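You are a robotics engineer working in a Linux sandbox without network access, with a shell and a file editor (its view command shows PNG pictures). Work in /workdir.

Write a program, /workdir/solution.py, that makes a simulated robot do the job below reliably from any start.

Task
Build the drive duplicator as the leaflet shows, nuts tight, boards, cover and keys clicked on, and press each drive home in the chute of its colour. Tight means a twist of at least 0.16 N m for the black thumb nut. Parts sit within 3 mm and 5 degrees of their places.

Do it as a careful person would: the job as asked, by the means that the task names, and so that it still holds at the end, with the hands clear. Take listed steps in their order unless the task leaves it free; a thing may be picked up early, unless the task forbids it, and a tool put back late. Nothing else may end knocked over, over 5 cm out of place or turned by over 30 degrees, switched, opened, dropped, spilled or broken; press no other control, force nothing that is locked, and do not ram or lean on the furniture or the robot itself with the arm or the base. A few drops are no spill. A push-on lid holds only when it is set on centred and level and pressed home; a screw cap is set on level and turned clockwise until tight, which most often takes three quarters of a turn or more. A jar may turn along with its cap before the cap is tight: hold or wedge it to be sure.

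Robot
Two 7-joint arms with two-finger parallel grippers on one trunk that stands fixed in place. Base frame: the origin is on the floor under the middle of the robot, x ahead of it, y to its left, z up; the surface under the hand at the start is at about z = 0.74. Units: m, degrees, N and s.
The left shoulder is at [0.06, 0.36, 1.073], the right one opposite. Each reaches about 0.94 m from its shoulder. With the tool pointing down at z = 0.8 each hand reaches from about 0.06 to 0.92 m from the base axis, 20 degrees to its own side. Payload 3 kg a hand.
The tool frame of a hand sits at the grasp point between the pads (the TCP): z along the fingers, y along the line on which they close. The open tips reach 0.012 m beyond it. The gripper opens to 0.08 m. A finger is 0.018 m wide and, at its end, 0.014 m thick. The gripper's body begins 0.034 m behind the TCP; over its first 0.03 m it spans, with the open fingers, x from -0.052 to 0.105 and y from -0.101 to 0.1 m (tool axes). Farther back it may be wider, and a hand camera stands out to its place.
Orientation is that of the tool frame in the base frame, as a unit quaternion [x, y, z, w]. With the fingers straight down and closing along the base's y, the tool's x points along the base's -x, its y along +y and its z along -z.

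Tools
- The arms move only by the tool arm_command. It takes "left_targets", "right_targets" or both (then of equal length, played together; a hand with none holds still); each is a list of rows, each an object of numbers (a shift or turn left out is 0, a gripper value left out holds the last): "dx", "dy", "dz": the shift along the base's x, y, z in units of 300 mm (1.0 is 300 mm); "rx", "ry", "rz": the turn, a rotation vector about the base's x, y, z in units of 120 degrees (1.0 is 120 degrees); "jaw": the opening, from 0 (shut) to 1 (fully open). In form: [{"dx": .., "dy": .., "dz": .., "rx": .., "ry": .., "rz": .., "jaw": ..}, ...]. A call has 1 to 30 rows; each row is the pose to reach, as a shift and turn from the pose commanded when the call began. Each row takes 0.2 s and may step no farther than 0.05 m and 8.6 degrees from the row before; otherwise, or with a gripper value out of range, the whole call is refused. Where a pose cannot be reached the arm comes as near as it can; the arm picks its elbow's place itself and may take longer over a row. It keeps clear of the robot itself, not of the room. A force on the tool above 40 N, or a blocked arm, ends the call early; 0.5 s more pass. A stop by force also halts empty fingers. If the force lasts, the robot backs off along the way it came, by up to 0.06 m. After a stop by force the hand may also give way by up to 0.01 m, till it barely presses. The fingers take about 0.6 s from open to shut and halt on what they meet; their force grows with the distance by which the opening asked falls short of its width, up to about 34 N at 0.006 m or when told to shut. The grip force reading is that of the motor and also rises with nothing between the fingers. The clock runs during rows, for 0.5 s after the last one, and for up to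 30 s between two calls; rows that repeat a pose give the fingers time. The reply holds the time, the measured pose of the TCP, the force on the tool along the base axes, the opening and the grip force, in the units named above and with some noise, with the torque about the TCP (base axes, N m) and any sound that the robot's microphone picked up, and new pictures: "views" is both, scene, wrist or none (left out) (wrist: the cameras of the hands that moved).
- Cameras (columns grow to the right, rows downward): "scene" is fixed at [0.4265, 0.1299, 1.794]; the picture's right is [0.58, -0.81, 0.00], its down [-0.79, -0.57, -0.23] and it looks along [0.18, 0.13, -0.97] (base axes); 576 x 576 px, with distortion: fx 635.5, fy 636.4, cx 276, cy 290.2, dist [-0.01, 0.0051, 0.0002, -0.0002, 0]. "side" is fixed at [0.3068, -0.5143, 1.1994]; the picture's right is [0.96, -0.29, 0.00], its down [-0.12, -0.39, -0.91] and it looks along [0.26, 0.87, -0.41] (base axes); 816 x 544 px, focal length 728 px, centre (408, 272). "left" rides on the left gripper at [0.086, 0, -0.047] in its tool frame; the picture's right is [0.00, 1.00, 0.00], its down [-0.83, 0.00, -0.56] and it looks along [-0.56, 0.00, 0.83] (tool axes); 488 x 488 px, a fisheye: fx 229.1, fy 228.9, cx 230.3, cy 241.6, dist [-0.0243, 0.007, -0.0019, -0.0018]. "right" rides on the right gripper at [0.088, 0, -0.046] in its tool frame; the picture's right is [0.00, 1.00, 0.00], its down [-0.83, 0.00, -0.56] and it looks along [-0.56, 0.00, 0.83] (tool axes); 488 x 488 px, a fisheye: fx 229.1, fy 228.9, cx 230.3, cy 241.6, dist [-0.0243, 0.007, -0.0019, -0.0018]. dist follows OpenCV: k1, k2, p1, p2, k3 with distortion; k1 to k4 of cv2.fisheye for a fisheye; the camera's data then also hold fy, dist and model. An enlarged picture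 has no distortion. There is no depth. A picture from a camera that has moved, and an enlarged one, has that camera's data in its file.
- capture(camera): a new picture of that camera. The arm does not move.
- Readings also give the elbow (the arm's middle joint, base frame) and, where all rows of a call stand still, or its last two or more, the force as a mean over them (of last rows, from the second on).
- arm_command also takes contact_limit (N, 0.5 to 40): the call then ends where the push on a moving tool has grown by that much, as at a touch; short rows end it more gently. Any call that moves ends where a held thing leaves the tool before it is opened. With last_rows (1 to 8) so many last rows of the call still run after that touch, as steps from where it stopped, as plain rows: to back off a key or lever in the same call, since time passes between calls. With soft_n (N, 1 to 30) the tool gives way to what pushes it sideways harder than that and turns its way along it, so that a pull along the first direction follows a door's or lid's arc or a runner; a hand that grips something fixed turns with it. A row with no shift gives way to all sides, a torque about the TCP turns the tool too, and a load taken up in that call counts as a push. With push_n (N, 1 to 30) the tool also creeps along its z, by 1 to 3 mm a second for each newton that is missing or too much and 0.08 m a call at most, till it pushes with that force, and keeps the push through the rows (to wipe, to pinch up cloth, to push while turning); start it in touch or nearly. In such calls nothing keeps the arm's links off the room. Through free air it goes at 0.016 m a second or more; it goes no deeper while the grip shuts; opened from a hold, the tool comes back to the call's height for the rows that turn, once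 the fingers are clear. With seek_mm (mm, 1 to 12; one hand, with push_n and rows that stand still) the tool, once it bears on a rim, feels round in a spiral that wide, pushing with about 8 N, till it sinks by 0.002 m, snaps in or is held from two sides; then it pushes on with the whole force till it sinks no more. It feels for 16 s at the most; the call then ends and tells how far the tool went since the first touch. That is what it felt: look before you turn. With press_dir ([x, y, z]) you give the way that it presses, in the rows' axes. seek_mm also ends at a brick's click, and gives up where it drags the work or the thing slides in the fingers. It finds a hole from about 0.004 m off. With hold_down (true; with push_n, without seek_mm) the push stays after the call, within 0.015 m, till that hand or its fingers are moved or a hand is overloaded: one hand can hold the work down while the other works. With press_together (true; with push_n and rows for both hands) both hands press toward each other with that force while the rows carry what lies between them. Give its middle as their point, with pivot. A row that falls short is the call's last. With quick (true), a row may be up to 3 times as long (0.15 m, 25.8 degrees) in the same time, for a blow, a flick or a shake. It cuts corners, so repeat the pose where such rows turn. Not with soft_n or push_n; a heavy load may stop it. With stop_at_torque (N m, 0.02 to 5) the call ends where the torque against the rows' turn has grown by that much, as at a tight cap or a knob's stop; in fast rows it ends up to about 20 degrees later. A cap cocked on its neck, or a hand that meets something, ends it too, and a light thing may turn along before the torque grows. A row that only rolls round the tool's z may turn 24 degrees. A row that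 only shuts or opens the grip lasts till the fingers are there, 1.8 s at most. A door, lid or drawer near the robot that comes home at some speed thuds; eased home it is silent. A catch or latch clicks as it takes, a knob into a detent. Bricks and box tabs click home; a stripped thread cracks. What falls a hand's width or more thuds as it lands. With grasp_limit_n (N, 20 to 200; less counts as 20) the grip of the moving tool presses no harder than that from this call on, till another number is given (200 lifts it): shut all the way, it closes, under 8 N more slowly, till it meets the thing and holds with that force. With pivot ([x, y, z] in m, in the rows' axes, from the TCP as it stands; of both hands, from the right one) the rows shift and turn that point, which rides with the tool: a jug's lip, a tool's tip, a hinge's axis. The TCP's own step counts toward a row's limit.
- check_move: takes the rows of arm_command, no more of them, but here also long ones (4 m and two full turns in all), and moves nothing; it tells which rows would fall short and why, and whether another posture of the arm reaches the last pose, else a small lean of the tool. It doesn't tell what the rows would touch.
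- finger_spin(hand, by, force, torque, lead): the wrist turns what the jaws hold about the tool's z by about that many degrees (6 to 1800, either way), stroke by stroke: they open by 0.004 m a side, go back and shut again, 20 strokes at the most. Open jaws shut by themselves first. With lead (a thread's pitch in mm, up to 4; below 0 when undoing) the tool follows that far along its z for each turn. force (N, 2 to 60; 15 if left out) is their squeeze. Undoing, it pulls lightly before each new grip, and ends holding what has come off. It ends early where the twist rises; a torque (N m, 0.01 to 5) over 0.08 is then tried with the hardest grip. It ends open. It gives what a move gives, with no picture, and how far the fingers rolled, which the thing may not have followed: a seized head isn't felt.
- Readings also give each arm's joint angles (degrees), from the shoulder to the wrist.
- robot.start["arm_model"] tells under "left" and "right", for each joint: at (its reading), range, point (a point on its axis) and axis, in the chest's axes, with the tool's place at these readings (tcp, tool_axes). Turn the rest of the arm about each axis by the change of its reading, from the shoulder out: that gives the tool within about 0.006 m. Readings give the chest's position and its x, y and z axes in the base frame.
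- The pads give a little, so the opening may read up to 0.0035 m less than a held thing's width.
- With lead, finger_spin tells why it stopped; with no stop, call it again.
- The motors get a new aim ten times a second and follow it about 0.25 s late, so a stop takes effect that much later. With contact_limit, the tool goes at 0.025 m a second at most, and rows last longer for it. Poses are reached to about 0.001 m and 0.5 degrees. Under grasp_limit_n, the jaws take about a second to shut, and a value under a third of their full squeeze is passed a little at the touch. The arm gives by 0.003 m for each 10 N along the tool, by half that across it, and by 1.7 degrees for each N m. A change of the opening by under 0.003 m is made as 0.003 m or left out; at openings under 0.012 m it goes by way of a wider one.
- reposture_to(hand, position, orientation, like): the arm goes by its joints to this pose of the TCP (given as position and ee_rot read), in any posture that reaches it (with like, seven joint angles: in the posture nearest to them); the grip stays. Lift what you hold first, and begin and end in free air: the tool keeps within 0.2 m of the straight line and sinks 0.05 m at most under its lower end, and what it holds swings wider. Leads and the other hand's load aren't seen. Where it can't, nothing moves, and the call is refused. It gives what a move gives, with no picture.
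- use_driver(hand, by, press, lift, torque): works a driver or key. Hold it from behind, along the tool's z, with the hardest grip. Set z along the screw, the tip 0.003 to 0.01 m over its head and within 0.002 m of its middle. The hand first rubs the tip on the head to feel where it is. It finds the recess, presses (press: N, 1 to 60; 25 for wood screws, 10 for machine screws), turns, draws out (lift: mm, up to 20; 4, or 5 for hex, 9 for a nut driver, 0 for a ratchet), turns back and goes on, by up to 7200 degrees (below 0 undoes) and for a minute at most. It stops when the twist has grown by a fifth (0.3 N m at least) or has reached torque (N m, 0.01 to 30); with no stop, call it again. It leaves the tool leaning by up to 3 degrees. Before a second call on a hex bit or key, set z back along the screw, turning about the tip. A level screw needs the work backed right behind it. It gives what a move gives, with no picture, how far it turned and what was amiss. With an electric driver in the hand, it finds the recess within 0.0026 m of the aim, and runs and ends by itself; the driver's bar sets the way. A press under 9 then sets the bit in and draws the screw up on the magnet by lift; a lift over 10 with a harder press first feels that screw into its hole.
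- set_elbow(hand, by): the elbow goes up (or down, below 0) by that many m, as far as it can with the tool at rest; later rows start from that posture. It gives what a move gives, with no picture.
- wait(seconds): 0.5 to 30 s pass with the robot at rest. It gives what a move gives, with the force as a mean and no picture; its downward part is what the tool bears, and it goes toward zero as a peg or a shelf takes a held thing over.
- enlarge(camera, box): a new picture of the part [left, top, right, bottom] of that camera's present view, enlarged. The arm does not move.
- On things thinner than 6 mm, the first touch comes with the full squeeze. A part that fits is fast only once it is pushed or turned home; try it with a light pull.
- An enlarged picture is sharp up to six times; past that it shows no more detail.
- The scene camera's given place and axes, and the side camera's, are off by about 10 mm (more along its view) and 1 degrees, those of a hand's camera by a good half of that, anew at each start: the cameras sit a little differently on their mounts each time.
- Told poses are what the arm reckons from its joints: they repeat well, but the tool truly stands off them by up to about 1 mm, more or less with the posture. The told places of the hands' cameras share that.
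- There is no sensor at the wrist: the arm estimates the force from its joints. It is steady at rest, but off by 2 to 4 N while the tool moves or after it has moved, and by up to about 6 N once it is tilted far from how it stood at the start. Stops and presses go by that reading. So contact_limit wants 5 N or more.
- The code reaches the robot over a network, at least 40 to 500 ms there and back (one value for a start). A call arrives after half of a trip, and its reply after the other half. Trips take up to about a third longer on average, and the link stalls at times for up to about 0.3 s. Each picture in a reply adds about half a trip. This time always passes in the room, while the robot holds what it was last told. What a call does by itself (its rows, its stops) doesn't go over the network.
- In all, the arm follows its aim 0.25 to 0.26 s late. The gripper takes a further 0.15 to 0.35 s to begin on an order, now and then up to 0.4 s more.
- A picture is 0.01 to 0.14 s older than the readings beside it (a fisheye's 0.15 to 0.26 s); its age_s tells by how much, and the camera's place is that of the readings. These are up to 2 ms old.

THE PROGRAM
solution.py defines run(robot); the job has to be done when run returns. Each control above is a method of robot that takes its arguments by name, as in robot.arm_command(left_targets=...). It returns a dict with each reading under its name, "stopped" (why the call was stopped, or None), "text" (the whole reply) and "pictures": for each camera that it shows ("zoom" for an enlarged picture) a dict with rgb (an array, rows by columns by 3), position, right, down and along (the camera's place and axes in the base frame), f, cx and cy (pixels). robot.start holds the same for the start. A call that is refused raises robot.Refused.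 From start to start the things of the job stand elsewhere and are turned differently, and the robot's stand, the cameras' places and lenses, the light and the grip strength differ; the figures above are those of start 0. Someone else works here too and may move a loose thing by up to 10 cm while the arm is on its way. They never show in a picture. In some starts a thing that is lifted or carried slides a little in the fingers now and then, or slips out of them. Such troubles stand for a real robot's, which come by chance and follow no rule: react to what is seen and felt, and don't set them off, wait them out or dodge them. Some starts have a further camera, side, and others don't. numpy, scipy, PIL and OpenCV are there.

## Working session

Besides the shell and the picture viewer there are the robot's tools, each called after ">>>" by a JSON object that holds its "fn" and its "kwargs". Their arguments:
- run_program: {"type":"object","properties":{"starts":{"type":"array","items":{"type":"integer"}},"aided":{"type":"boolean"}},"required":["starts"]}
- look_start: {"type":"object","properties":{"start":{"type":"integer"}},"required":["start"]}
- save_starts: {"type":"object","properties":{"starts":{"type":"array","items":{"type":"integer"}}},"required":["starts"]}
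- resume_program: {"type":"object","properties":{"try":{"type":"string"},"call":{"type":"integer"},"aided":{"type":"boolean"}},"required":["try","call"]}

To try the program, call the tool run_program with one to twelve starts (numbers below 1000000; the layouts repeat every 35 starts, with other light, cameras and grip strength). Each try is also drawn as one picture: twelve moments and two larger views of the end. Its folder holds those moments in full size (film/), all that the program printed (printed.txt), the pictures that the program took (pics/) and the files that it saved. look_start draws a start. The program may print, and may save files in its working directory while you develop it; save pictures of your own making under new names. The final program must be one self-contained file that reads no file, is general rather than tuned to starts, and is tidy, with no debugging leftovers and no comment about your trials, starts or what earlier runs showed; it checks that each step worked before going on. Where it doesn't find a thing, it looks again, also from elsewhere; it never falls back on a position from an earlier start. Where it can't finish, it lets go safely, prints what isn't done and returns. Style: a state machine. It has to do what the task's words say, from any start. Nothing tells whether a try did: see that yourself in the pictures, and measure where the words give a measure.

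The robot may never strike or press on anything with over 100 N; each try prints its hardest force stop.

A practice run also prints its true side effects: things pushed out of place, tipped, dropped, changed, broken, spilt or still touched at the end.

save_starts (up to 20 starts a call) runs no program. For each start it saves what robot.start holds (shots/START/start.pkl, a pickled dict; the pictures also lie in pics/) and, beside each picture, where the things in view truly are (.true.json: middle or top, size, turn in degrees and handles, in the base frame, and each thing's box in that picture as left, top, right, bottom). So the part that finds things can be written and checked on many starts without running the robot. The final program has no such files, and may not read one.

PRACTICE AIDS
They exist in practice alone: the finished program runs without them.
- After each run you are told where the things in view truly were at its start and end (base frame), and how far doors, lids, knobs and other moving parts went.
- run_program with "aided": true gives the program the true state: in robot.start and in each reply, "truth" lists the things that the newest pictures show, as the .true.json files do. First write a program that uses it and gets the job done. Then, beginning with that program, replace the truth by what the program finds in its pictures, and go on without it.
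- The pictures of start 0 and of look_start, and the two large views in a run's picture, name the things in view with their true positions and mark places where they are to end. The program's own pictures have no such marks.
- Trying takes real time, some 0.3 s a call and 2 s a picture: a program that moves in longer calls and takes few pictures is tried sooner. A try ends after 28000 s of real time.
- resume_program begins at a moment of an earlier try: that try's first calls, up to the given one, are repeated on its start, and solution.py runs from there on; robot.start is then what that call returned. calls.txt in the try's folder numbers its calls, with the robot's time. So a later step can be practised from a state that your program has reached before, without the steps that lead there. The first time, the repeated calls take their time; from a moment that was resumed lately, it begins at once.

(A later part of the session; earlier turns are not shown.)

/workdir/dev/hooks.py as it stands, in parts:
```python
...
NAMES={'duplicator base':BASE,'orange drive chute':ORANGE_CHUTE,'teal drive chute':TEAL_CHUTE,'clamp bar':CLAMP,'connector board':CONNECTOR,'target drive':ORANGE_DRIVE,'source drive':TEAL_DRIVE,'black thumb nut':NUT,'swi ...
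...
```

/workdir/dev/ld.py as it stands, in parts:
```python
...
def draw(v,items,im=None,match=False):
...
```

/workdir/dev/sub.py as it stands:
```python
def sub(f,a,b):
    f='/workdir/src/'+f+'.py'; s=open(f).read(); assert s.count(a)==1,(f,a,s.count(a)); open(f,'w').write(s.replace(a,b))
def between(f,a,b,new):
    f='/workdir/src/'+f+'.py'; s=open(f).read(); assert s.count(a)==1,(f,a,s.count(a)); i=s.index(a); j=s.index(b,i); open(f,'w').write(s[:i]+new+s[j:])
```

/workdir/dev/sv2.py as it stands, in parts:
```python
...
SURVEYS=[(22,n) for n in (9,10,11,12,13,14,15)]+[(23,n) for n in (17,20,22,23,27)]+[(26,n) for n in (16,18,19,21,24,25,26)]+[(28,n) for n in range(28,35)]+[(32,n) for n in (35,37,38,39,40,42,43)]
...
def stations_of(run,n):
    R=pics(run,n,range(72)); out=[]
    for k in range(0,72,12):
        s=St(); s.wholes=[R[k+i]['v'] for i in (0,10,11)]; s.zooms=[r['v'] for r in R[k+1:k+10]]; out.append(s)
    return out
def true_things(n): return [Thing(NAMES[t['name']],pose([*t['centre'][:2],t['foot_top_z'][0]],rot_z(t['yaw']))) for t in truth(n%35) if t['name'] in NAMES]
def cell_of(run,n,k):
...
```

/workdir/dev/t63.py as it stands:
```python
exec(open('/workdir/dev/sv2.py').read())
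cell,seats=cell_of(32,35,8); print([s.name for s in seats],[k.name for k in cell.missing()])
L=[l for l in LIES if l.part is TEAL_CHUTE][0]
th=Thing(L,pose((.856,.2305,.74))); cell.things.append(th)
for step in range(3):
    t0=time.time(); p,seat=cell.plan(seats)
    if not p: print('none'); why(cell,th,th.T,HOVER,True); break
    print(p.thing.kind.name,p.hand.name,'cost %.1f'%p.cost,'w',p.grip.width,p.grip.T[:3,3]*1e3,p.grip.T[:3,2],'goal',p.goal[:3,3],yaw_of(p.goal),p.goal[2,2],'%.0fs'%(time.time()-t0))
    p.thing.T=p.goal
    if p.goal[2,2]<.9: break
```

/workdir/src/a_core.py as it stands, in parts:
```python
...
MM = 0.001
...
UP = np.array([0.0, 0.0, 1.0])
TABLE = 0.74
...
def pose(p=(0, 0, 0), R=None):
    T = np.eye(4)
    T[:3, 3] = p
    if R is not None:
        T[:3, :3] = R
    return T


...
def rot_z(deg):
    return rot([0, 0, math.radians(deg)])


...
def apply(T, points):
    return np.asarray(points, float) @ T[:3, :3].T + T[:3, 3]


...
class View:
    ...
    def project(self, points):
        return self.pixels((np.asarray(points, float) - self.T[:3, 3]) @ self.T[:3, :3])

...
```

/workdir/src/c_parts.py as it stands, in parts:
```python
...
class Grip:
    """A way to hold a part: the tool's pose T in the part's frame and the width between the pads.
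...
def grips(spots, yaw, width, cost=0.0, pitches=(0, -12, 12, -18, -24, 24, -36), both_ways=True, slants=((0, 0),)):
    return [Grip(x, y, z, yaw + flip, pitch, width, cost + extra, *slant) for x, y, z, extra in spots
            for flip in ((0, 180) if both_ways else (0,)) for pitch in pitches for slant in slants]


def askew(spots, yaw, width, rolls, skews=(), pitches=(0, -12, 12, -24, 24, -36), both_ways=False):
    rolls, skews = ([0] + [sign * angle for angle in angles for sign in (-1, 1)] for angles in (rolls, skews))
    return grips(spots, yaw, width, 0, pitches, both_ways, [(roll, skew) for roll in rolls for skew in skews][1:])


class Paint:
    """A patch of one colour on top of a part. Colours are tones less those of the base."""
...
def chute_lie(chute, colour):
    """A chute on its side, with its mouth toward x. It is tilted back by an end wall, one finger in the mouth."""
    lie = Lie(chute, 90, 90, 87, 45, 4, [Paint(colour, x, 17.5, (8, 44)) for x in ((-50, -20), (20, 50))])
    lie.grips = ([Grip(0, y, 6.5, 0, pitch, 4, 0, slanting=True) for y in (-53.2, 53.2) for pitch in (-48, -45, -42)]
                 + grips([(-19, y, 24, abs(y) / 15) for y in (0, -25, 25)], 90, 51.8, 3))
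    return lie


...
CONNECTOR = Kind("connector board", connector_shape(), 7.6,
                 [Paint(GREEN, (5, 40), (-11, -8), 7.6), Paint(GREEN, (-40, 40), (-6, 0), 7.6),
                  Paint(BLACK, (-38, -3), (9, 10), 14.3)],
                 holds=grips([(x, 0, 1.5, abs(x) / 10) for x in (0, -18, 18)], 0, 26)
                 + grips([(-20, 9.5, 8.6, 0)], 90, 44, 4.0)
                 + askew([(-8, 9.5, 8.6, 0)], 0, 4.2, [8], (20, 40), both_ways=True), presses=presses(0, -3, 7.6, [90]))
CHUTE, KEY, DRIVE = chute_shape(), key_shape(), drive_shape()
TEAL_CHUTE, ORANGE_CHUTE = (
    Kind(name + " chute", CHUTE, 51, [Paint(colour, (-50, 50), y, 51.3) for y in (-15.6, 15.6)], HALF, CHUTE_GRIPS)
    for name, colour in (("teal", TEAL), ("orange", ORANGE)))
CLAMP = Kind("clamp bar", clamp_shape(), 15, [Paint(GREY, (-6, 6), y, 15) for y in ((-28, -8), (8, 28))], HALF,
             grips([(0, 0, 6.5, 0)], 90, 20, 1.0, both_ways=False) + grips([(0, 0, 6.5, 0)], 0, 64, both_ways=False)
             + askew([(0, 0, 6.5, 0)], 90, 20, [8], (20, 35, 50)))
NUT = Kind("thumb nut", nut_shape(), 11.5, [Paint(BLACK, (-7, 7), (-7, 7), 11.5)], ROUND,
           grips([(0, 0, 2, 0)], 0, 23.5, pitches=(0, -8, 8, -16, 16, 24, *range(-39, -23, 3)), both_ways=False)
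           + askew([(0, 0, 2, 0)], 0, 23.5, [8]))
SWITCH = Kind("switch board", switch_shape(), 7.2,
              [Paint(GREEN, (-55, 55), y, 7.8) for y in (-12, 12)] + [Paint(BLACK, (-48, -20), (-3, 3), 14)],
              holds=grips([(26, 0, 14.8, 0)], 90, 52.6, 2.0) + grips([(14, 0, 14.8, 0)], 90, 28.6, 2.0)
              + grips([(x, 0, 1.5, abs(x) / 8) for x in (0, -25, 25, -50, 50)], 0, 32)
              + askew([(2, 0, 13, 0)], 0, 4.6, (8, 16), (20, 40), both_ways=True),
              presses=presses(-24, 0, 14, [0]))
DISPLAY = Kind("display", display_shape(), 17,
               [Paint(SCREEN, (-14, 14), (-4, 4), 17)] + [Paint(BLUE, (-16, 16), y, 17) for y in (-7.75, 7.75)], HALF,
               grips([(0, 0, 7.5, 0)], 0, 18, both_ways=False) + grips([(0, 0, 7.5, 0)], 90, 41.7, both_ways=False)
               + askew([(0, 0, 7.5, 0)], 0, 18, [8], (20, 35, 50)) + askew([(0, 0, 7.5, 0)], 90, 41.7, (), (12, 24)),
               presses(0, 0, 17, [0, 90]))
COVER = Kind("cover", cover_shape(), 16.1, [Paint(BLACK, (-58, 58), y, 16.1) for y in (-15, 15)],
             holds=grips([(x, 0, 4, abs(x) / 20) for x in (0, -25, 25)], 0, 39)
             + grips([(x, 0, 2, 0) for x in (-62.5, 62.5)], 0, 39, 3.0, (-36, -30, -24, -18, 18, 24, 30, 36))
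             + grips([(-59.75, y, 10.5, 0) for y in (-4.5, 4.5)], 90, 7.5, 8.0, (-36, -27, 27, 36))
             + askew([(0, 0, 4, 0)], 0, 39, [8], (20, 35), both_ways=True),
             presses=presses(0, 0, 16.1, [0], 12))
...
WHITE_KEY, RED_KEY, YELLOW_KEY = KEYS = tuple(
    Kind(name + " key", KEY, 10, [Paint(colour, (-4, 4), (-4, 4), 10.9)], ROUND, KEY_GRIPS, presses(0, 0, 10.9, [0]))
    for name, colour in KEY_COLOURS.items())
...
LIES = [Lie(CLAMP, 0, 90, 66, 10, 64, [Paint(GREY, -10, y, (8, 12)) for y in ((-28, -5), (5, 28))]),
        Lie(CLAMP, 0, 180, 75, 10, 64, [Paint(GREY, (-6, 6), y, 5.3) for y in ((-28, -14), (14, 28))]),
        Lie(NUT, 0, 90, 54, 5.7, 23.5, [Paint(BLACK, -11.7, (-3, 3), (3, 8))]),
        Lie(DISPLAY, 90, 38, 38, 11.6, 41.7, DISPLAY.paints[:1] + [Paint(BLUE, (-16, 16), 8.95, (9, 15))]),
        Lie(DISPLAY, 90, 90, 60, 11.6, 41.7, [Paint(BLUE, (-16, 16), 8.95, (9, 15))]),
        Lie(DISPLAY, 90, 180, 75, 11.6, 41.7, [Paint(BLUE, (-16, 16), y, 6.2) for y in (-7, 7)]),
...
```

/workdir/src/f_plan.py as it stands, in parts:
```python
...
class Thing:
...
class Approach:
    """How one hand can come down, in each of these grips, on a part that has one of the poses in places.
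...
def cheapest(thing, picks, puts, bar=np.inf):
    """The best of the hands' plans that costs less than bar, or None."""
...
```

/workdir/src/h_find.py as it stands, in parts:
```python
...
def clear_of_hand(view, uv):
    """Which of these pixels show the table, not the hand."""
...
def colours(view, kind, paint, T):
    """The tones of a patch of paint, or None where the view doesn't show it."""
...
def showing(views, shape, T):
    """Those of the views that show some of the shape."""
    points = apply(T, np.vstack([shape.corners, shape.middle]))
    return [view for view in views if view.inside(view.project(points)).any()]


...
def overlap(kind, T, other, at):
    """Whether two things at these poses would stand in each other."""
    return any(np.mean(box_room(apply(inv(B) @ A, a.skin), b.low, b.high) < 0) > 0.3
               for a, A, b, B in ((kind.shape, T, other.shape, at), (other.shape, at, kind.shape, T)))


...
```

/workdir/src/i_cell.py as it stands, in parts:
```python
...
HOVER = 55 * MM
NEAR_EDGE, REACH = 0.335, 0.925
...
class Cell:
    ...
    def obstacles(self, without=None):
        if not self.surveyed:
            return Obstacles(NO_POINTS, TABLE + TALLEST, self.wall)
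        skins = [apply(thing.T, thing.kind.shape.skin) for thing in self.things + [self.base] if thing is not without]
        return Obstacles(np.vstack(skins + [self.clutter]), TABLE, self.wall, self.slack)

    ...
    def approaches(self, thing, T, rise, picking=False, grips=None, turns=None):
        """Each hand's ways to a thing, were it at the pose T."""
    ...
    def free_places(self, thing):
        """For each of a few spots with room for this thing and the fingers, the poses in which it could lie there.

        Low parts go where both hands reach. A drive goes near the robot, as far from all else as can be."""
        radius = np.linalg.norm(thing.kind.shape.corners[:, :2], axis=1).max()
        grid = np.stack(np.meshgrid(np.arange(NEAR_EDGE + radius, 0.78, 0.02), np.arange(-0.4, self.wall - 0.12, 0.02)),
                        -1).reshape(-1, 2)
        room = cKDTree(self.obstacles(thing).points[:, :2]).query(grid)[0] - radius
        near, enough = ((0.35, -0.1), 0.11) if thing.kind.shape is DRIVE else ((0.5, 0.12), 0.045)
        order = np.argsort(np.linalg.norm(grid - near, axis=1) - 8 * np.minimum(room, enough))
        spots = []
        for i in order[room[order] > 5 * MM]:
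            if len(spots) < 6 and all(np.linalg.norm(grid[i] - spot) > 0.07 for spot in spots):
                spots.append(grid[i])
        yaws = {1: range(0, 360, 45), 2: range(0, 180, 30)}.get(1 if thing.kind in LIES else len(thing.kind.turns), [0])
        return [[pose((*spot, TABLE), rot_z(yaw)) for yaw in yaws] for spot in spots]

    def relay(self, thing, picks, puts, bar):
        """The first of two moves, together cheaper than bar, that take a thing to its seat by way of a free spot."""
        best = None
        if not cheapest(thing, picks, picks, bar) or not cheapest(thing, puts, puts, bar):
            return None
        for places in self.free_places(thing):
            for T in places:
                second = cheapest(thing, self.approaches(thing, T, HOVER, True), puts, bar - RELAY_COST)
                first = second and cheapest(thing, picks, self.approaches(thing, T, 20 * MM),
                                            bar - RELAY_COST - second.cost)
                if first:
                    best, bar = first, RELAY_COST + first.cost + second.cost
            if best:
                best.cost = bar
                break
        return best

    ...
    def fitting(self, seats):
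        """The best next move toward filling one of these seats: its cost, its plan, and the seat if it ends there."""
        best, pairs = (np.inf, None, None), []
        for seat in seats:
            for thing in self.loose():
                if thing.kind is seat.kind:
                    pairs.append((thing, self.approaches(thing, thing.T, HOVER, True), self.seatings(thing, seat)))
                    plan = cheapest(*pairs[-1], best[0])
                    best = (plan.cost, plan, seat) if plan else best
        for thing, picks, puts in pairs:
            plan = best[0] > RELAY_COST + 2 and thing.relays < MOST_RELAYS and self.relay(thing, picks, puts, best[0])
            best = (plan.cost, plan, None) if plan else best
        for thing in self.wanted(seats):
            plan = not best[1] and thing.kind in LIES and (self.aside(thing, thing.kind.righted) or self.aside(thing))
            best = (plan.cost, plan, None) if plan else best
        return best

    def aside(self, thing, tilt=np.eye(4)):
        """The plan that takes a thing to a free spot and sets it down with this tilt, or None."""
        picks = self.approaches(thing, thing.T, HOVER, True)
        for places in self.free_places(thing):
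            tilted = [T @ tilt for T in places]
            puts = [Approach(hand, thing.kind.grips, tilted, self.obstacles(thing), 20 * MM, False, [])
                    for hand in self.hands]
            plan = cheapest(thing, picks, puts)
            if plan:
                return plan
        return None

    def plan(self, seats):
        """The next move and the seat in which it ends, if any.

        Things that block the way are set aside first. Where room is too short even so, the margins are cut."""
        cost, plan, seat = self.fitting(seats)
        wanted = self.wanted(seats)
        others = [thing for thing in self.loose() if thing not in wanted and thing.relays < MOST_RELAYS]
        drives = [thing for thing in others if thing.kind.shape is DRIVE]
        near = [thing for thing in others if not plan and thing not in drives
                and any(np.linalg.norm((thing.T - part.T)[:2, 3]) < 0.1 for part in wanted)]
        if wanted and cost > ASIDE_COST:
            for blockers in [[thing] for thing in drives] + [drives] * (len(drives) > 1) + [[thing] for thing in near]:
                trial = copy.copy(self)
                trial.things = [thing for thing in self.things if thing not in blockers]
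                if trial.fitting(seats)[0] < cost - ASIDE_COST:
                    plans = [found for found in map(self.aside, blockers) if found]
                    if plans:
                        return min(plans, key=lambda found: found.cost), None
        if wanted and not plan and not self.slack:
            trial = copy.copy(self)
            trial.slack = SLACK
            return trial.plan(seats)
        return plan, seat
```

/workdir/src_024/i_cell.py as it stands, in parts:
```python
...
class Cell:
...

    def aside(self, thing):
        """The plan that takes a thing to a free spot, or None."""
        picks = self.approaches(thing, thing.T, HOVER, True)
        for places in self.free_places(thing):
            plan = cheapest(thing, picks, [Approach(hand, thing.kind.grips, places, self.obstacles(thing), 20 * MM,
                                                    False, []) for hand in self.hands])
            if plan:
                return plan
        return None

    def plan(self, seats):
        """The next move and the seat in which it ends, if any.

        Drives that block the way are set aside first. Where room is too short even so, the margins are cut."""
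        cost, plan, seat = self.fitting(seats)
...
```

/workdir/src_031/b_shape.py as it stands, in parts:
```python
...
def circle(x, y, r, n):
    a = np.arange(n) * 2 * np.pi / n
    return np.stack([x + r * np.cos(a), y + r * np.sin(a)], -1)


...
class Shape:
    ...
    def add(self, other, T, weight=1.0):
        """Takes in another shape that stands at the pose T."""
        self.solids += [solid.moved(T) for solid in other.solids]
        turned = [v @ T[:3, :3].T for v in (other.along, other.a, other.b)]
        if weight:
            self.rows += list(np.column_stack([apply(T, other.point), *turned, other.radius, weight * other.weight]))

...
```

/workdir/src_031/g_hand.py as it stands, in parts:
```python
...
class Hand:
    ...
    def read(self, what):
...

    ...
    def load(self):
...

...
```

```bash
cd /workdir; python3 - <<'E'
exec(open('/workdir/dev/sub.py').read())
sub('c_parts','''    lie.grips = ([Grip(0, y, 6.5, 0, pitch, 4, 0, slanting=True) for y in (-53.2, 53.2) for pitch in (-48, -45, -42)]
                 + grips([(-19, y, 24, abs(y) / 15) for y in (0, -25, 25)], 90, 51.8, 3))
''','''    ears = [(-42, y, 12, 0) for y in (-72, 72)]
    lie.grips = ([Grip(0, y, 6.5, 0, pitch, 4, 0, slanting=True) for y in (-53.2, 53.2) for pitch in (-48, -45, -42)]
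                 + grips([(-19, y, 24, abs(y) / 15) for y in (0, -25, 25)], 90, 51.8, 3)
                 + grips(ears, 90, 5.8, 5) + askew(ears, 90, 5.8, [8], [20], both_ways=True))
''')
E
cat >> dev/t63.py <<'E'
P=cell.clutter; P=P[np.abs(P[:,1]-.23)<.05]
for x in np.unique(P[:,0].round(3)): print(x,round((P[np.abs(P[:,0]-x)<.001,2].max()-TABLE)*1e3),end='; ')
E
OMP_NUM_THREADS=1 python3 dev/t63.py; cat /tmp/f0 /tmp/f1 | wc -l
```

```text
['teal chute'] ['teal chute']
none
    pick teal chute [0.856 0.231] yaw 0 far [0.806, 0.991] n 186 ok 5
       left links 79 hand 6 [-42.  74.  25.] w6 [ 0.2  -0.15 -0.97] [('teal chute', 6), ('rack', 7)]
       left links 79 hand 6 [-42.  74.  25.] w6 [ 0.2  -0.15 -0.97] [('teal chute', 6), ('rack', 7)]
0.868 7; 0.875 21; 0.882 35; 0.889 49; 0.896 56; 0.903 77; 0.91 84; 0.917 91; 0.924 98; 0.931 112; 0.938 133; 0.945 147; 0.952 154; 0.959 161; 0.966 168; 0.973 175; 6
```

```bash
cd /workdir; cat > dev/t64.py <<'E'
exec(open('/workdir/dev/sv2.py').read())
cell,seats=cell_of(32,35,8)
L=[l for l in LIES if l.part is TEAL_CHUTE][0]
th=Thing(L,pose((.856,.2305,.74))); cell.things.append(th)
F=cell.free_places(th); print([p[0][:2,3] for p in F])
def top(cell,extra=(),f='v/a.png'):
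    im=np.full((900,1200,3),255,np.uint8)
    def uv(P): return np.column_stack([(0.72-P[:,1])*1000,(1.1-P[:,0])*1000]).astype(int)
    for P,c in [(cell.clutter,(150,150,150))]+[(apply(t.T,t.kind.shape.skin),(200,0,0)) for t in cell.things+[cell.base]]+[(P,(0,0,255)) for P in extra]:
        for u in uv(P): cv2.circle(im,tuple(map(int,u)),1,c,-1)
    cv2.imwrite(f,im)
top(cell,[apply(p[0],L.shape.skin) for p in F])
E
OMP_NUM_THREADS=1 python3 dev/t64.py
```

```text
[]
```

View /workdir/v/a.png

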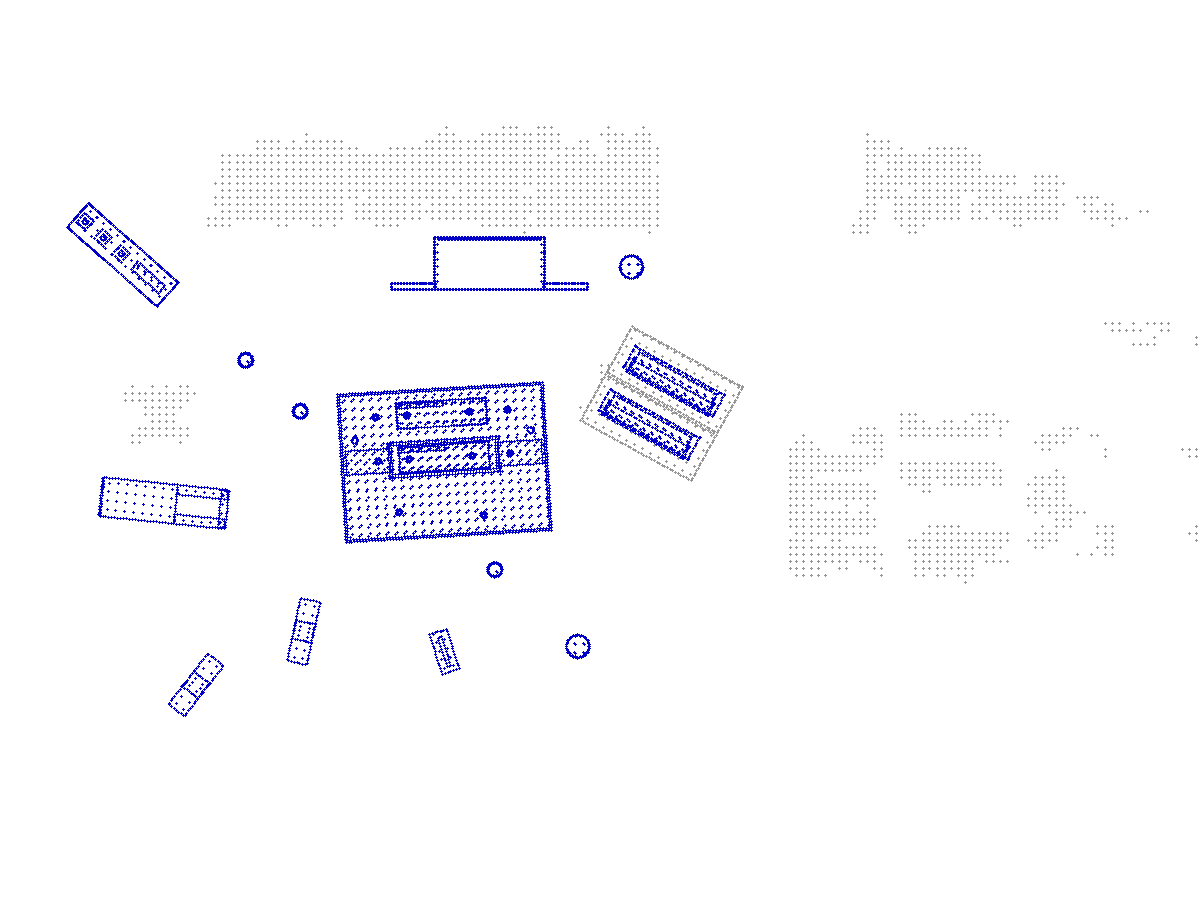

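```bash
cd /workdir; python3 - <<'E'
exec(open('/workdir/dev/sub.py').read())
between('i_cell','''        radius = np.linalg.norm(thing.kind.shape.corners[:, :2], axis=1).max()
        grid =''','''    def relay(''','''        yaws = {1: range(0, 360, 45), 2: range(0, 180, 30)}.get(1 if thing.kind in LIES else len(thing.kind.turns), [0])
        spans = [np.linspace(-half, half, 2 + int(half / 0.01)) for half in np.abs(thing.kind.shape.corners).max(0)[:2]]
        foot, grid = (np.stack(np.meshgrid(*axes), -1).reshape(-1, 2) for axes in (
            spans, (np.arange(NEAR_EDGE, 0.78, 0.02), np.arange(-0.4, self.wall - 0.12, 0.02))))
        feet = grid[:, None, None] + np.array([foot @ rot_z(yaw)[:2, :2].T for yaw in yaws])
        near, enough = ((0.35, -0.1), 0.11) if thing.kind.shape is DRIVE else ((0.5, 0.12), 0.045)
        rooms = cKDTree(self.obstacles(thing).points[:, :2]).query(feet, distance_upper_bound=enough)[0]
        rooms = np.where(feet[..., 0] > NEAR_EDGE, np.minimum(rooms, enough), 0).min(-1)
        spots = []
        for i in np.argsort(np.linalg.norm(grid - near, axis=1) - 8 * rooms.mean(1)):
            if len(spots) < 6 and rooms[i].max() > 12 * MM and all(np.hypot(*grid[i] - grid[j]) > 0.07 for j in spots):
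                spots.append(i)
        return [[pose((*grid[i], TABLE), rot_z(yaw)) for yaw, room in zip(yaws, rooms[i]) if room > 12 * MM]
                for i in spots]

''')
between('i_cell','''    def aside(self''','''    def plan(self''','''    def aside(self, thing):
        """The next move in taking a thing to a free spot, or None. One that has fallen over is tilted back there."""
        picks, tried = self.approaches(thing, thing.T, HOVER, True), []
        for places in self.free_places(thing):
            tilted = [T @ thing.kind.righted for T in places]
            tried.append([Approach(hand, thing.kind.grips, tilted, self.obstacles(thing), 20 * MM, False, [])
                          for hand in self.hands])
            plan = cheapest(thing, picks, tried[-1])
            if plan:
                return plan
        relays = (self.relay(thing, picks, puts, np.inf) for puts in tried[:3] if thing.kind in LIES)
        return next(filter(None, relays), None)

''')
sub('i_cell','thing.kind in LIES and (self.aside(thing, thing.kind.righted) or self.aside(thing))','thing.kind in LIES and self.aside(thing)')
E
sed -i '/^P=cell.clutter/,$d' dev/t63.py; OMP_NUM_THREADS=1 python3 dev/t63.py; cat /tmp/f0 /tmp/f1 | wc -l
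```

```text
['teal chute'] ['teal chute']
teal chute left cost 33.0 w 0.0058 [-42.     74.495  25.401] [-0.    -0.208 -0.978] goal [0.455 0.02  0.74 ] 90.0 1.0 106s
teal chute right cost 5.9 w 0.004 [ 8.918 53.2   20.475] [-0.743  0.    -0.669] goal [0.438 0.02  0.785] 180.0 0.0523359562429439 4s
10
```

```bash
cd /workdir; sleep 560; cat /tmp/f0 /tmp/f1 | wc -l
```

```text
28
```

```bash
cd /workdir; cat src/d_fit.py; sleep 120;  cat /tmp/f0 /tmp/f1 | wc -l
```

```text
# ---------------------------------------------------------------- fitting a shape to the edges in pictures

def tones(rgb):
    """Brightness and two colour channels in which a step counts alike in light and in shade."""
    return cv2.transform(np.log(rgb.astype(np.float32) + 14), TONES)


def total(image):
    return cv2.transform(image, np.ones((1, image.shape[2]), np.float32))


def sample(image, uv):
    flat = np.ascontiguousarray(uv, np.float32).reshape(-1, uv.shape[-2] if uv.ndim > 2 else 1, 2)
    parts = [cv2.remap(image, flat[i:i + 30000], None, cv2.INTER_LINEAR, borderMode=cv2.BORDER_REPLICATE)
             for i in range(0, len(flat), 30000)]
    return np.concatenate(parts).reshape(uv.shape[:-1] + image.shape[2:])


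@functools.lru_cache(maxsize=14)
def smoothed(view, sigma):
    return tones(cv2.GaussianBlur(view.rgb.astype(np.float32), (0, 0), sigma))


def directions(image, faint):
    """The direction of the edge in each pixel, as cosine and sine of twice its angle, short where it is faint."""
    gx, gy = (cv2.Sobel(image, cv2.CV_32F, *order, scale=1 / 8) for order in ((1, 0), (0, 1)))
    a, b = total(gx * gx - gy * gy), 2 * total(gx * gy)
    length = cv2.magnitude(a, b) + np.float32(faint ** 2)
    return cv2.merge([a / length, b / length])


@functools.lru_cache(maxsize=8)
def edge_directions(view, sigma):
    return directions(smoothed(view, sigma), 0.03 / sigma)


class Outline:
    """The edge points of a shape at the pose T that one view shows, less those behind other things."""

    def __init__(self, view, shape, T, screens=(), most=420):
        eye = view.T[:3, 3]
        index, points = shape.visible(apply(inv(T), eye))
        world = apply(T, points)
        uv = view.project(world)
        step = view.project(world + 0.2 * MM * shape.along[index] @ T[:3, :3].T) - uv
        scale = view.f[0] * MM / np.linalg.norm(world - eye, axis=1)
        keep = view.inside(uv, 4) & (np.linalg.norm(step, axis=1) > 0.05 * scale)
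        keep &= (world - eye) @ view.T[:3, 2] > 0
        for other, at, grow in list(screens) + view.screens:
            back = inv(at)
            keep[keep] = ~other.hides(apply(back, world[keep]), apply(back, eye), grow)
        keep = np.flatnonzero(keep)
        if len(keep) > most:
            keep = keep[np.linspace(0, len(keep) - 1, most).astype(int)]
        self.view, self.index, self.points, self.uv = view, index[keep], points[keep], uv[keep]
        self.weight = shape.weight[self.index]
        self.along = unit(step[keep])
        self.normal = self.along[:, ::-1] * [1, -1]
        self.scale = float(np.median(scale[keep])) if len(keep) else 1.0

    def steps(self, reach):
        """The strength of the picture's steps across each edge point, up to reach pixels to either side."""
        gap = max(0.5, reach / 14)
        image = smoothed(self.view, 0.7 if gap < 1 else 1.4)
        offsets = np.arange(-math.ceil(reach / gap) - 2, math.ceil(reach / gap) + 3) * gap
        line = self.uv[:, None] + offsets[:, None] * self.normal[:, None]
        wide = np.clip(0.3 * self.scale, 1.0, 2.0)
        profile = sum(sample(image, line + k * wide * self.along[:, None]) for k in (-1, 0, 1)) / 3
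        return offsets[2:-2], np.linalg.norm(profile[:, 3:-1] + 0.5 * profile[:, 4:]
                                             - profile[:, 1:-3] - 0.5 * profile[:, :-4], axis=2) / (2 * gap)

    def match(self, reach):
        """Finds the step nearest to each edge point; a point without one gets no trust."""
        offsets, strength = self.steps(reach)
        floor = min(1.5 * np.percentile(strength, 30) + 0.004, 0.05)
        peak = np.zeros(strength.shape, bool)
        peak[:, 1:-1] = (strength[:, 1:-1] >= strength[:, :-2]) & (strength[:, 1:-1] > strength[:, 2:])
        clear = np.maximum(strength - floor, 0)
        merit = peak * clear / (clear + 0.05) * np.exp(-1.2 * (offsets / reach) ** 2)
        k = np.clip(merit.argmax(1), 1, len(offsets) - 2)
        n = np.arange(len(k))
        before, at, after = strength[n, k - 1], strength[n, k], strength[n, k + 1]
        fine = np.clip(0.5 * (before - after) / np.minimum(before - 2 * at + after, -1e-9), -0.5, 0.5)
        self.reach, self.offset = reach, offsets[k] + fine * (offsets[1] - offsets[0])
        self.found = self.uv + self.offset[:, None] * self.normal
        self.trust = (merit[n, k] > 0) * clear[n, k] / (clear[n, k] + 0.012)
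        return self

    def misses(self, T):
        return np.sum((self.view.project(apply(T, self.points)) - self.found) * self.normal, 1)

    def support(self):
        """The share of the edge points that have a step in the picture right on them."""
        near = np.abs(self.offset) < 0.7 + 0.25 * self.scale
        return float(np.sum(self.weight * near * np.minimum(1, 2 * self.trust))), float(np.sum(self.weight))


def twist(x):
    """The pose for a shift in mm and a turn in degrees."""
    return pose(np.asarray(x[:3]) * MM, rot(np.radians(x[3:6])))


def untwist(T):
    return np.r_[T[:3, 3] / MM, np.degrees(rotvec(T))]


def adjust(sights, x, spread, reaches, screens=()):
    """Changes the numbers x until in each sight (view, shape, placing) the shape lies on the view's edges.

    placing(x, view) gives the shape's pose, spread how far each number may be from nought, and reaches how
    far (mm) each round looks for an edge. Gives the numbers and the share of the edges that were found."""
    stiff = np.diag(1 / np.asarray(spread, float) ** 2)
    for reach in tuple(reaches) + (None,):
        outlines = [(Outline(view, shape, placing(x, view), screens), placing) for view, shape, placing in sights]
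        outlines = [(o.match(max(2.0, (reach or 0.5) * o.scale)), placing) for o, placing in outlines
                    if len(o.index) >= 8]
        if not outlines:
            return x, 0.0
        for _ in range(3 if reach else 0):
            normal, pull = stiff.copy(), stiff @ x
            for o, placing in outlines:
                r = o.misses(placing(x, o.view))
                J = np.stack([o.misses(placing(x + 0.02 * e, o.view)) - r for e in np.eye(len(x))], 1) / 0.02
                w = o.weight * o.trust / (1 + (r / (0.3 * o.reach)) ** 2) ** 2
                w *= min(1.0, 24 / len(r)) / (0.25 ** 2 + (0.06 * o.scale) ** 2)
                normal += J.T @ (J * w[:, None])
                pull += J.T @ (w * r)
            x = x - np.linalg.solve(normal, pull)
    found, sought = np.sum([o.support() for o, _ in outlines], 0)
    return x, found / sought


def fit(views, shape, T, spread, reaches=(2.0, 1.0, 0.5, 0.4), screens=(), prior=None):
    """The shape's pose, sought from T on, and its share of edges found.

    spread tells how far it may be from prior, in mm and degrees along the shape's own axes."""
    pivot, back = pose(shape.middle), pose(-shape.middle)
    frame = (T if prior is None else prior) @ pivot
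    sights = [(view, shape, lambda x, _: frame @ twist(x) @ back) for view in views]
    x, support = adjust(sights, untwist(inv(frame) @ T @ pivot), spread, reaches, screens)
    return frame @ twist(x) @ back, support


def lattice(axes, reach, step):
    """Shifts of up to reach mm along two axes."""
    n = np.arange(-round(reach / step), round(reach / step) + 1) * step * MM
    return np.stack(np.meshgrid(n, n), -1).reshape(-1, 2) @ np.asarray(axes, float)


def sweep(views, shape, poses, shifts, screens=(), count=3):
    """Tries each pose at each shift, and gives the few at which the pictures' edges run most like the shape's."""
    found = []
    for T in poses:
        score, weight = np.zeros(len(shifts)), 1e-6
        for view in views:
            o = Outline(view, shape, T, screens, 200)
            if len(o.index) < 8:
                continue
            sigma = 0.7 if o.scale < 2 else 1.4 if o.scale < 5 else 2.8
            world = apply(T, o.points)
            slope = np.stack([view.project(world + 2 * MM * e) - o.uv for e in np.eye(3)], 1) / (2 * MM)
            edges = sample(edge_directions(view, sigma), o.uv[:, None] + shifts @ slope)
            x, y = o.normal.T
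            score += np.einsum("nkc,nc->k", edges, np.stack([x * x - y * y, 2 * x * y], 1) * o.weight[:, None])
            weight += o.weight.sum()
        found.append((score.max() / weight, shifted(T, shifts[score.argmax()])))
    return [T for _, T in sorted(found, key=lambda f: -f[0])[:count]]


def best_fit(views, shape, poses, spread, reaches=(1.5, 1.0, 0.5, 0.4), screens=()):
    return max((fit(views, shape, T, spread, reaches, screens) for T in poses), key=lambda found: found[1])
32
```

```bash
cd /workdir; sleep 45; cat > dev/t65.py <<'E'
exec(open('/workdir/dev/sv2.py').read())
K={k.name:k for k in list(NAMES.values())}
DATA=[]
for f in sorted(glob.glob('dev/sight/*.pkl')):
    n=int(f.split('/')[-1][:-4]); D=pickle.load(open(f,'rb')); tt=true_things(n)
    for name,T,fits,is_true in D:
        k=K[name]
        if not fits: continue
        F=max(fits,key=lambda f:f[0]*f[1]**.7)[2]
        if min(np.hypot(F[0,3]-.06,abs(F[1,3])-.36),9)>REACH: continue
        on=[t for t in tt if overlap(k,F,t.kind,t.T)]
        if not is_true and (any(t.kind is k for t in on) or any(np.ptp(t.kind.shape.corners,axis=0).max()>np.ptp(k.shape.corners,axis=0).max()+.03 for t in on)): continue
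        DATA.append((n,k,F,fits,is_true,[t.kind.name for t in on]))
def show(score,top=4):
    for k in dict.fromkeys(d[1] for d in DATA):
        if k is YELLOW_KEY: continue
        rows=[(score(d[1],d[3]),d) for d in DATA if d[1] is k]
        t=sorted([r for r in rows if r[1][4]],key=lambda r:r[0]); f=sorted([r for r in rows if not r[1][4]],key=lambda r:-r[0])
        seen=set(); f=[r for r in f if not (r[1][0] in seen or seen.add(r[1][0]))]
        m=sorted((min(r[0] for r in t if r[1][0]==n)-max([r[0] for r in f if r[1][0]==n]+[0]),n) for n in {r[1][0] for r in t})
        print('%-15s'%k.name,'true',' '.join('%.2f(%d)'%(r[0],r[1][0]) for r in t[:top]),'med %.2f'%t[len(t)//2][0],'| false',' '.join('%.2f(%d)'%(r[0],r[1][0]) for r in f[:top]),'| margin',' '.join('%.2f(%d)'%x for x in m[:3]))
def old(k,fits): return np.mean(sorted([s*l**.7 for s,l,_,_ in fits])[::-1][:2])
if __name__=='__main__':
    show(old); print(); show(lambda k,fits:np.mean(sorted([s for s,l,_,_ in fits])[::-1][:2])); print(); show(lambda k,fits:np.mean(sorted([l for s,l,_,_ in fits])[::-1][:2]))
    pickle.dump([(d[0],d[1].name)+d[2:] for d in DATA],open('dev/sightall.pkl','wb'))
E
ls dev/sight | wc -l; python3 dev/t65.py
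```

```text
33
connector board true 0.56(30) 0.61(25) 0.63(11) 0.63(23) med 0.72 | false 0.49(14) 0.47(38) 0.47(35) 0.44(32) | margin 0.18(35) 0.19(25) 0.19(11)
clamp bar       true 0.42(40) 0.43(13) 0.51(31) 0.54(17) med 0.83 | false 0.61(25) 0.57(39) 0.57(30) 0.57(43) | margin -0.06(40) -0.05(31) -0.01(17)
thumb nut       true 0.30(17) 0.39(20) 0.62(28) 0.71(17) med 0.80 | false 0.40(21) 0.39(34) 0.37(14) 0.36(17) | margin -0.06(17) 0.11(20) 0.30(28)
switch board    true 0.52(42) 0.58(34) 0.61(9) 0.62(10) med 0.67 | false 0.29(24) 0.29(21) 0.27(19) 0.27(28) | margin 0.28(42) 0.34(21) 0.35(10)
display         true 0.50(34) 0.68(15) 0.74(20) 0.81(17) med 0.90 | false 0.27(43) 0.25(25) 0.25(29) 0.24(14) | margin 0.29(34) 0.45(15) 0.53(20)
cover           true 0.59(15) 0.61(34) 0.65(24) 0.70(13) med 0.76 | false 0.43(21) 0.42(30) 0.42(42) 0.41(15) | margin 0.18(15) 0.23(34) 0.29(30)
white key       true 0.64(17) 0.68(30) 0.70(43) 0.71(28) med 0.83 | false 0.50(23) 0.49(27) 0.47(22) 0.45(42) | margin 0.27(28) 0.31(21) 0.32(17)
red key         true 0.68(14) 0.71(13) 0.72(11) 0.72(20) med 0.82 | false 0.35(35) 0.33(38) 0.33(18) 0.32(29) | margin 0.39(13) 0.39(14) 0.43(20)

connector board true 0.79(23) 0.81(28) 0.83(16) 0.84(30) med 0.92 | false 0.81(38) 0.76(24) 0.74(35) 0.72(32) | margin 0.10(38) 0.15(23) 0.15(27)
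clamp bar       true 0.77(26) 0.80(35) 0.80(9) 0.83(43) med 0.94 | false 0.76(23) 0.74(29) 0.72(28) 0.72(25) | margin 0.09(26) 0.13(35) 0.14(9)
thumb nut       true 0.35(17) 0.48(20) 0.69(28) 0.81(13) med 0.90 | false 0.63(35) 0.56(43) 0.54(33) 0.54(38) | margin -0.15(17) 0.03(20) 0.18(28)
switch board    true 0.77(9) 0.78(22) 0.84(30) 0.84(25) med 0.90 | false 0.52(21) 0.52(42) 0.52(37) 0.52(19) | margin 0.29(9) 0.34(22) 0.34(11)
display         true 0.81(20) 0.82(34) 0.86(19) 0.87(10) med 0.95 | false 0.66(42) 0.65(37) 0.65(14) 0.61(43) | margin 0.27(19) 0.29(37) 0.30(42)
cover           true 0.79(34) 0.82(15) 0.84(13) 0.88(28) med 0.94 | false 0.60(30) 0.58(21) 0.57(19) 0.56(27) | margin 0.28(34) 0.32(15) 0.32(13)
white key       true 0.71(30) 0.72(43) 0.82(13) 0.83(24) med 0.89 | false 0.87(9) 0.83(35) 0.79(26) 0.79(37) | margin -0.02(43) 0.00(9) 0.02(35)
red key         true 0.74(14) 0.78(11) 0.79(28) 0.80(13) med 0.89 | false 0.75(38) 0.70(11) 0.67(40) 0.63(29) | margin 0.08(11) 0.11(38) 0.15(40)

connector board true 0.52(25) 0.57(30) 0.62(43) 0.63(31) med 0.74 | false 0.70(16) 0.69(38) 0.67(17) 0.65(37) | margin -0.08(25) -0.07(30) -0.04(38)
clamp bar       true 0.33(40) 0.40(13) 0.44(31) 0.57(10) med 0.90 | false 0.91(34) 0.91(30) 0.84(14) 0.84(35) | margin -0.43(13) -0.38(40) -0.36(31)
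thumb nut       true 0.47(20) 0.79(22) 0.79(38) 0.81(39) med 0.88 | false 0.84(21) 0.84(11) 0.83(34) 0.82(26) | margin -0.19(20) 0.01(26) 0.02(15)
switch board    true 0.52(42) 0.54(34) 0.59(28) 0.59(21) med 0.72 | false 0.58(21) 0.55(32) 0.53(15) 0.53(27) | margin 0.01(21) 0.02(34) 0.05(42)
display         true 0.57(34) 0.73(15) 0.87(35) 0.88(17) med 0.94 | false 0.50(16) 0.46(20) 0.46(35) 0.44(38) | margin 0.17(34) 0.38(15) 0.41(16)
cover           true 0.63(24) 0.67(30) 0.68(15) 0.69(34) med 0.75 | false 0.85(10) 0.84(18) 0.80(42) 0.80(37) | margin -0.10(15) -0.09(10) -0.09(30)
white key       true 0.68(17) 0.76(21) 0.82(39) 0.83(28) med 0.98 | false 1.00(17) 0.99(38) 0.98(20) 0.98(42) | margin -0.32(17) -0.17(21) -0.14(28)
red key         true 0.82(17) 0.86(34) 0.87(19) 0.88(15) med 0.92 | false 0.57(14) 0.54(35) 0.49(18) 0.48(22) | margin 0.36(14) 0.39(35) 0.41(34)
```

```bash
cd /workdir; cat > dev/t66.py <<'E'
exec(open('/workdir/dev/sv2.py').read())
K={k.name:k for k in list(NAMES.values())}
DATA=[(d[0],K[d[1]])+d[2:] for d in pickle.load(open('dev/sightall.pkl','rb'))]
def old(k,fits): return np.mean(sorted([s*l**.7 for s,l,_,_ in fits])[::-1][:2])
RUN=dict((n,r) for r,n in SURVEYS)
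def crop(n,k,T,S={}):
    if n not in S: S.clear(); S[n]=stations_of(RUN[n],n)
    sets=sorted([s.zooms for s in S[n]],key=lambda v:np.linalg.norm(v[0].T[:3,3]-T[:3,3]))
    m=apply(T,k.shape.middle); v=max(sets[0],key=lambda v:-np.abs(v.project(m)-v.size/2).max())
    u=v.project(m); h=int(0.05*v.f[0]/np.linalg.norm(m-v.T[:3,3]))
    return cv2.resize(cv2.getRectSubPix(draw(v,[(k.shape,T)]),(2*h,2*h),tuple(map(float,u))),(200,200),interpolation=cv2.INTER_AREA)
if __name__=='__main__':
    ims=[]
    for k,cnt,true in ((CLAMP,12,False),(CLAMP,4,True),(NUT,2,True),(WHITE_KEY,3,False),(CONNECTOR,3,False)):
        rows=sorted([(old(k,d[3]),d) for d in DATA if d[1] is k and d[4]==true],key=lambda r:r[0] if true else -r[0]); seen=set()
        rows=[r for r in rows if not (r[1][0] in seen or seen.add(r[1][0]))][:cnt]
        for sc,d in rows: ims.append(lab(crop(d[0],k,d[2]),'%d %s %.2f %.2f,%.2f'%(d[0],'FT'[true],sc,*d[2][:2,3])))
    cv2.imwrite('v/a.png',np.vstack([np.hstack(ims[i:i+6]) for i in range(0,24,6)]))
E
python3 dev/t66.py
```

```text
(no output)
```

View /workdir/v/a.png

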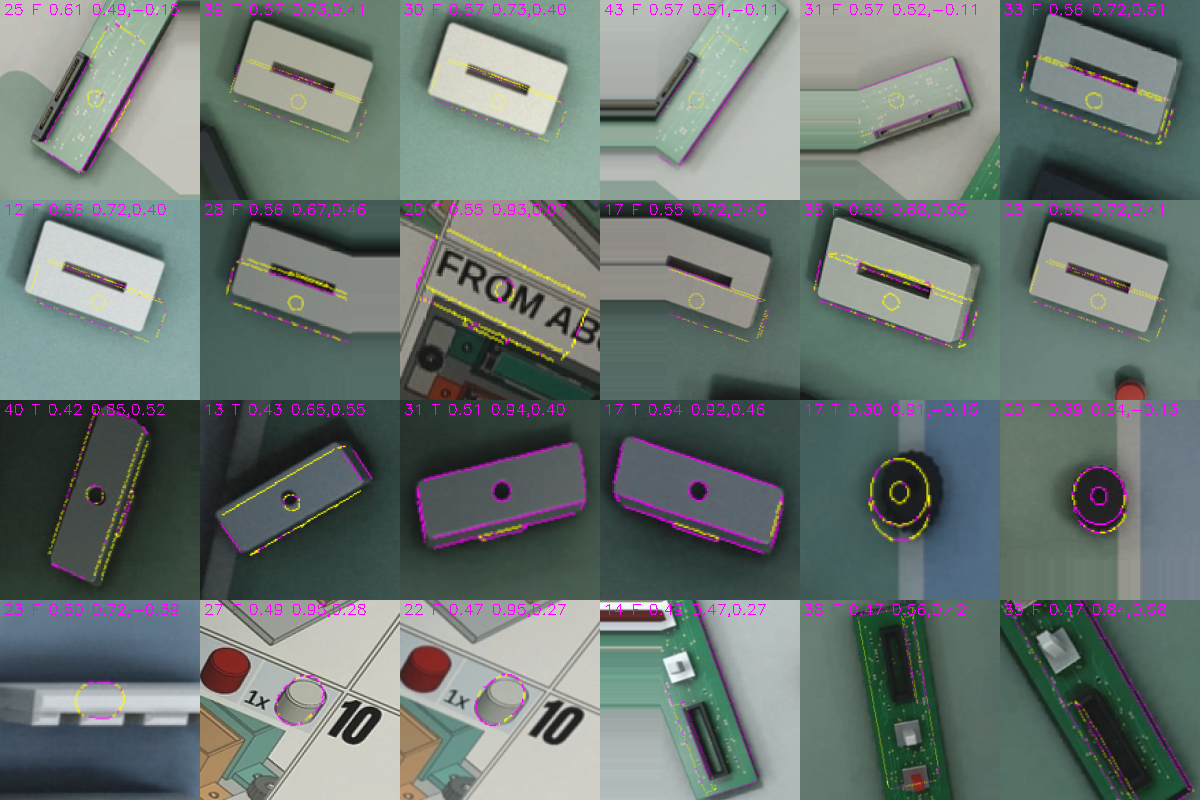

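```bash
cd /workdir; cat > dev/t67.py <<'E'
exec(open('/workdir/dev/t66.py').read().split("if __name__")[0])
P=Paint((-1.2,0,0),(-1.2,1.2),(-1.2,1.2),15); out={}
for n in sorted({d[0] for d in DATA})[int(sys.argv[1])::2]:
    S=stations_of(RUN[n],n); sets=[s.zooms for s in S]
    for i,d in enumerate(DATA):
        if d[0]==n and d[1] is CLAMP and (d[4] or old(CLAMP,d[3])>0.25):
            T=d[2]; hs=[]
            for views in sorted(sets,key=lambda v:np.linalg.norm(v[0].T[:3,3]-T[:3,3]))[:3]:
                views=showing(views,CLAMP.shape,T)
                if any(clear_of_hand(v,v.project(apply(T,[CLAMP.top*UP])))[0] for v in views) and len(hs)<len(d[3]):
                    hs.append([c for c in (colours(v,CLAMP,P,d[3][len(hs)][2]) for v in views) if c is not None])
            out[i]=hs
pickle.dump(out,open('dev/holes%s.pkl'%sys.argv[1],'wb'))
E
export OMP_NUM_THREADS=1; python3 dev/t67.py 0 & python3 dev/t67.py 1; wait
cat > dev/t68.py <<'E'
exec(open('/workdir/dev/t66.py').read().split("if __name__")[0])
H={**pickle.load(open('dev/holes0.pkl','rb')),**pickle.load(open('dev/holes1.pkl','rb'))}
L=np.array([np.r_[np.median(h[0],0),np.median(f[3][0][0],0)[0]] for i,hs in H.items() if DATA[i][4] for h,f in zip(hs,DATA[i][3]) if h and f[3][0]])
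print(len(L),np.percentile(L,[0,2,10,50,90,98,100],axis=0))
for k in (CLAMP,NUT,WHITE_KEY,DISPLAY,COVER,CONNECTOR,SWITCH):
  for j,p in enumerate(k.paints):
    L=np.array([np.median(f[3][j][0],0) for d in DATA if d[1] is k and d[4] for f in d[3] if f[3][j]])
    print(k.name,j,p.colours[0].round(2),'L',np.percentile(L[:,0],[2,10,50,90,98]).round(2),'a',np.percentile(L[:,1],[5,50,95]).round(2),'b',np.percentile(L[:,2],[5,50,95]).round(2))
E
python3 dev/t68.py
```

```text
193 [[-1.694 -0.132 -0.11  -0.837]
 [-1.666 -0.099 -0.073 -0.701]
 [-1.572 -0.06  -0.046 -0.444]
 [-1.394 -0.021  0.005 -0.21 ]
 [-1.174  0.01   0.022  0.271]
 [-0.953  0.029  0.042  0.434]
 [-0.347  0.057  0.073  0.495]]
clamp bar 0 [-0.05 -0.    0.  ] L [-0.7  -0.44 -0.21  0.27  0.43] a [-0.04 -0.01  0.02] b [-0.03 -0.    0.02]
clamp bar 1 [-0.05 -0.    0.  ] L [-0.62 -0.5  -0.2   0.26  0.45] a [-0.04 -0.01  0.02] b [-0.03 -0.    0.02]
thumb nut 0 [-1.15 -0.03  0.  ] L [-1.41 -1.27 -0.95 -0.5  -0.35] a [-0.02  0.    0.02] b [-0.02  0.01  0.03]
white key 0 [0.2  0.02 0.03] L [-0.26 -0.11  0.11  0.31  0.35] a [-0.01  0.01  0.02] b [0.01 0.02 0.03]
display 0 [-0.17 -0.05  0.09] L [-0.77 -0.48 -0.19  0.01  0.1 ] a [-0.09 -0.05 -0.03] b [0.07 0.1  0.12]
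display 1 [-0.7  -0.28 -0.35] L [-1.09 -0.9  -0.65 -0.36 -0.21] a [-0.33 -0.24 -0.1 ] b [-0.4  -0.31 -0.12]
display 2 [-0.7  -0.28 -0.35] L [-1.08 -0.89 -0.64 -0.38 -0.2 ] a [-0.33 -0.22 -0.11] b [-0.4 -0.3 -0.1]
cover 0 [-1.15 -0.03  0.  ] L [-1.39 -1.21 -0.93 -0.47 -0.31] a [-0.03  0.    0.02] b [-0.03  0.01  0.06]
cover 1 [-1.15 -0.03  0.  ] L [-1.46 -1.35 -1.03 -0.64 -0.45] a [-0.05 -0.02 -0.  ] b [-0.06 -0.03 -0.  ]
connector board 0 [-0.65 -0.42 -0.  ] L [-0.85 -0.75 -0.52  0.05  0.46] a [-0.66 -0.46 -0.02] b [-0.06 -0.01  0.03]
connector board 1 [-0.65 -0.42 -0.  ] L [-0.81 -0.73 -0.49  0.03  0.42] a [-0.63 -0.45 -0.02] b [-0.05 -0.01  0.03]
connector board 2 [-1.15 -0.03  0.  ] L [-1.44 -1.26 -1.   -0.45 -0.18] a [-0.11 -0.01  0.03] b [-0.02  0.02  0.09]
switch board 0 [-0.65 -0.42 -0.  ] L [-1.29 -1.12 -0.88 -0.41 -0.03] a [-0.56 -0.39 -0.1 ] b [-0.02  0.03  0.07]
switch board 1 [-0.65 -0.42 -0.  ] L [-1.28 -1.12 -0.9  -0.35  0.11] a [-0.58 -0.45 -0.11] b [-0.04  0.02  0.06]
switch board 2 [-1.15 -0.03  0.  ] L [-1.68 -1.62 -1.46 -1.19 -0.93] a [-0.09 -0.02  0.02] b [0.01 0.02 0.04]
```

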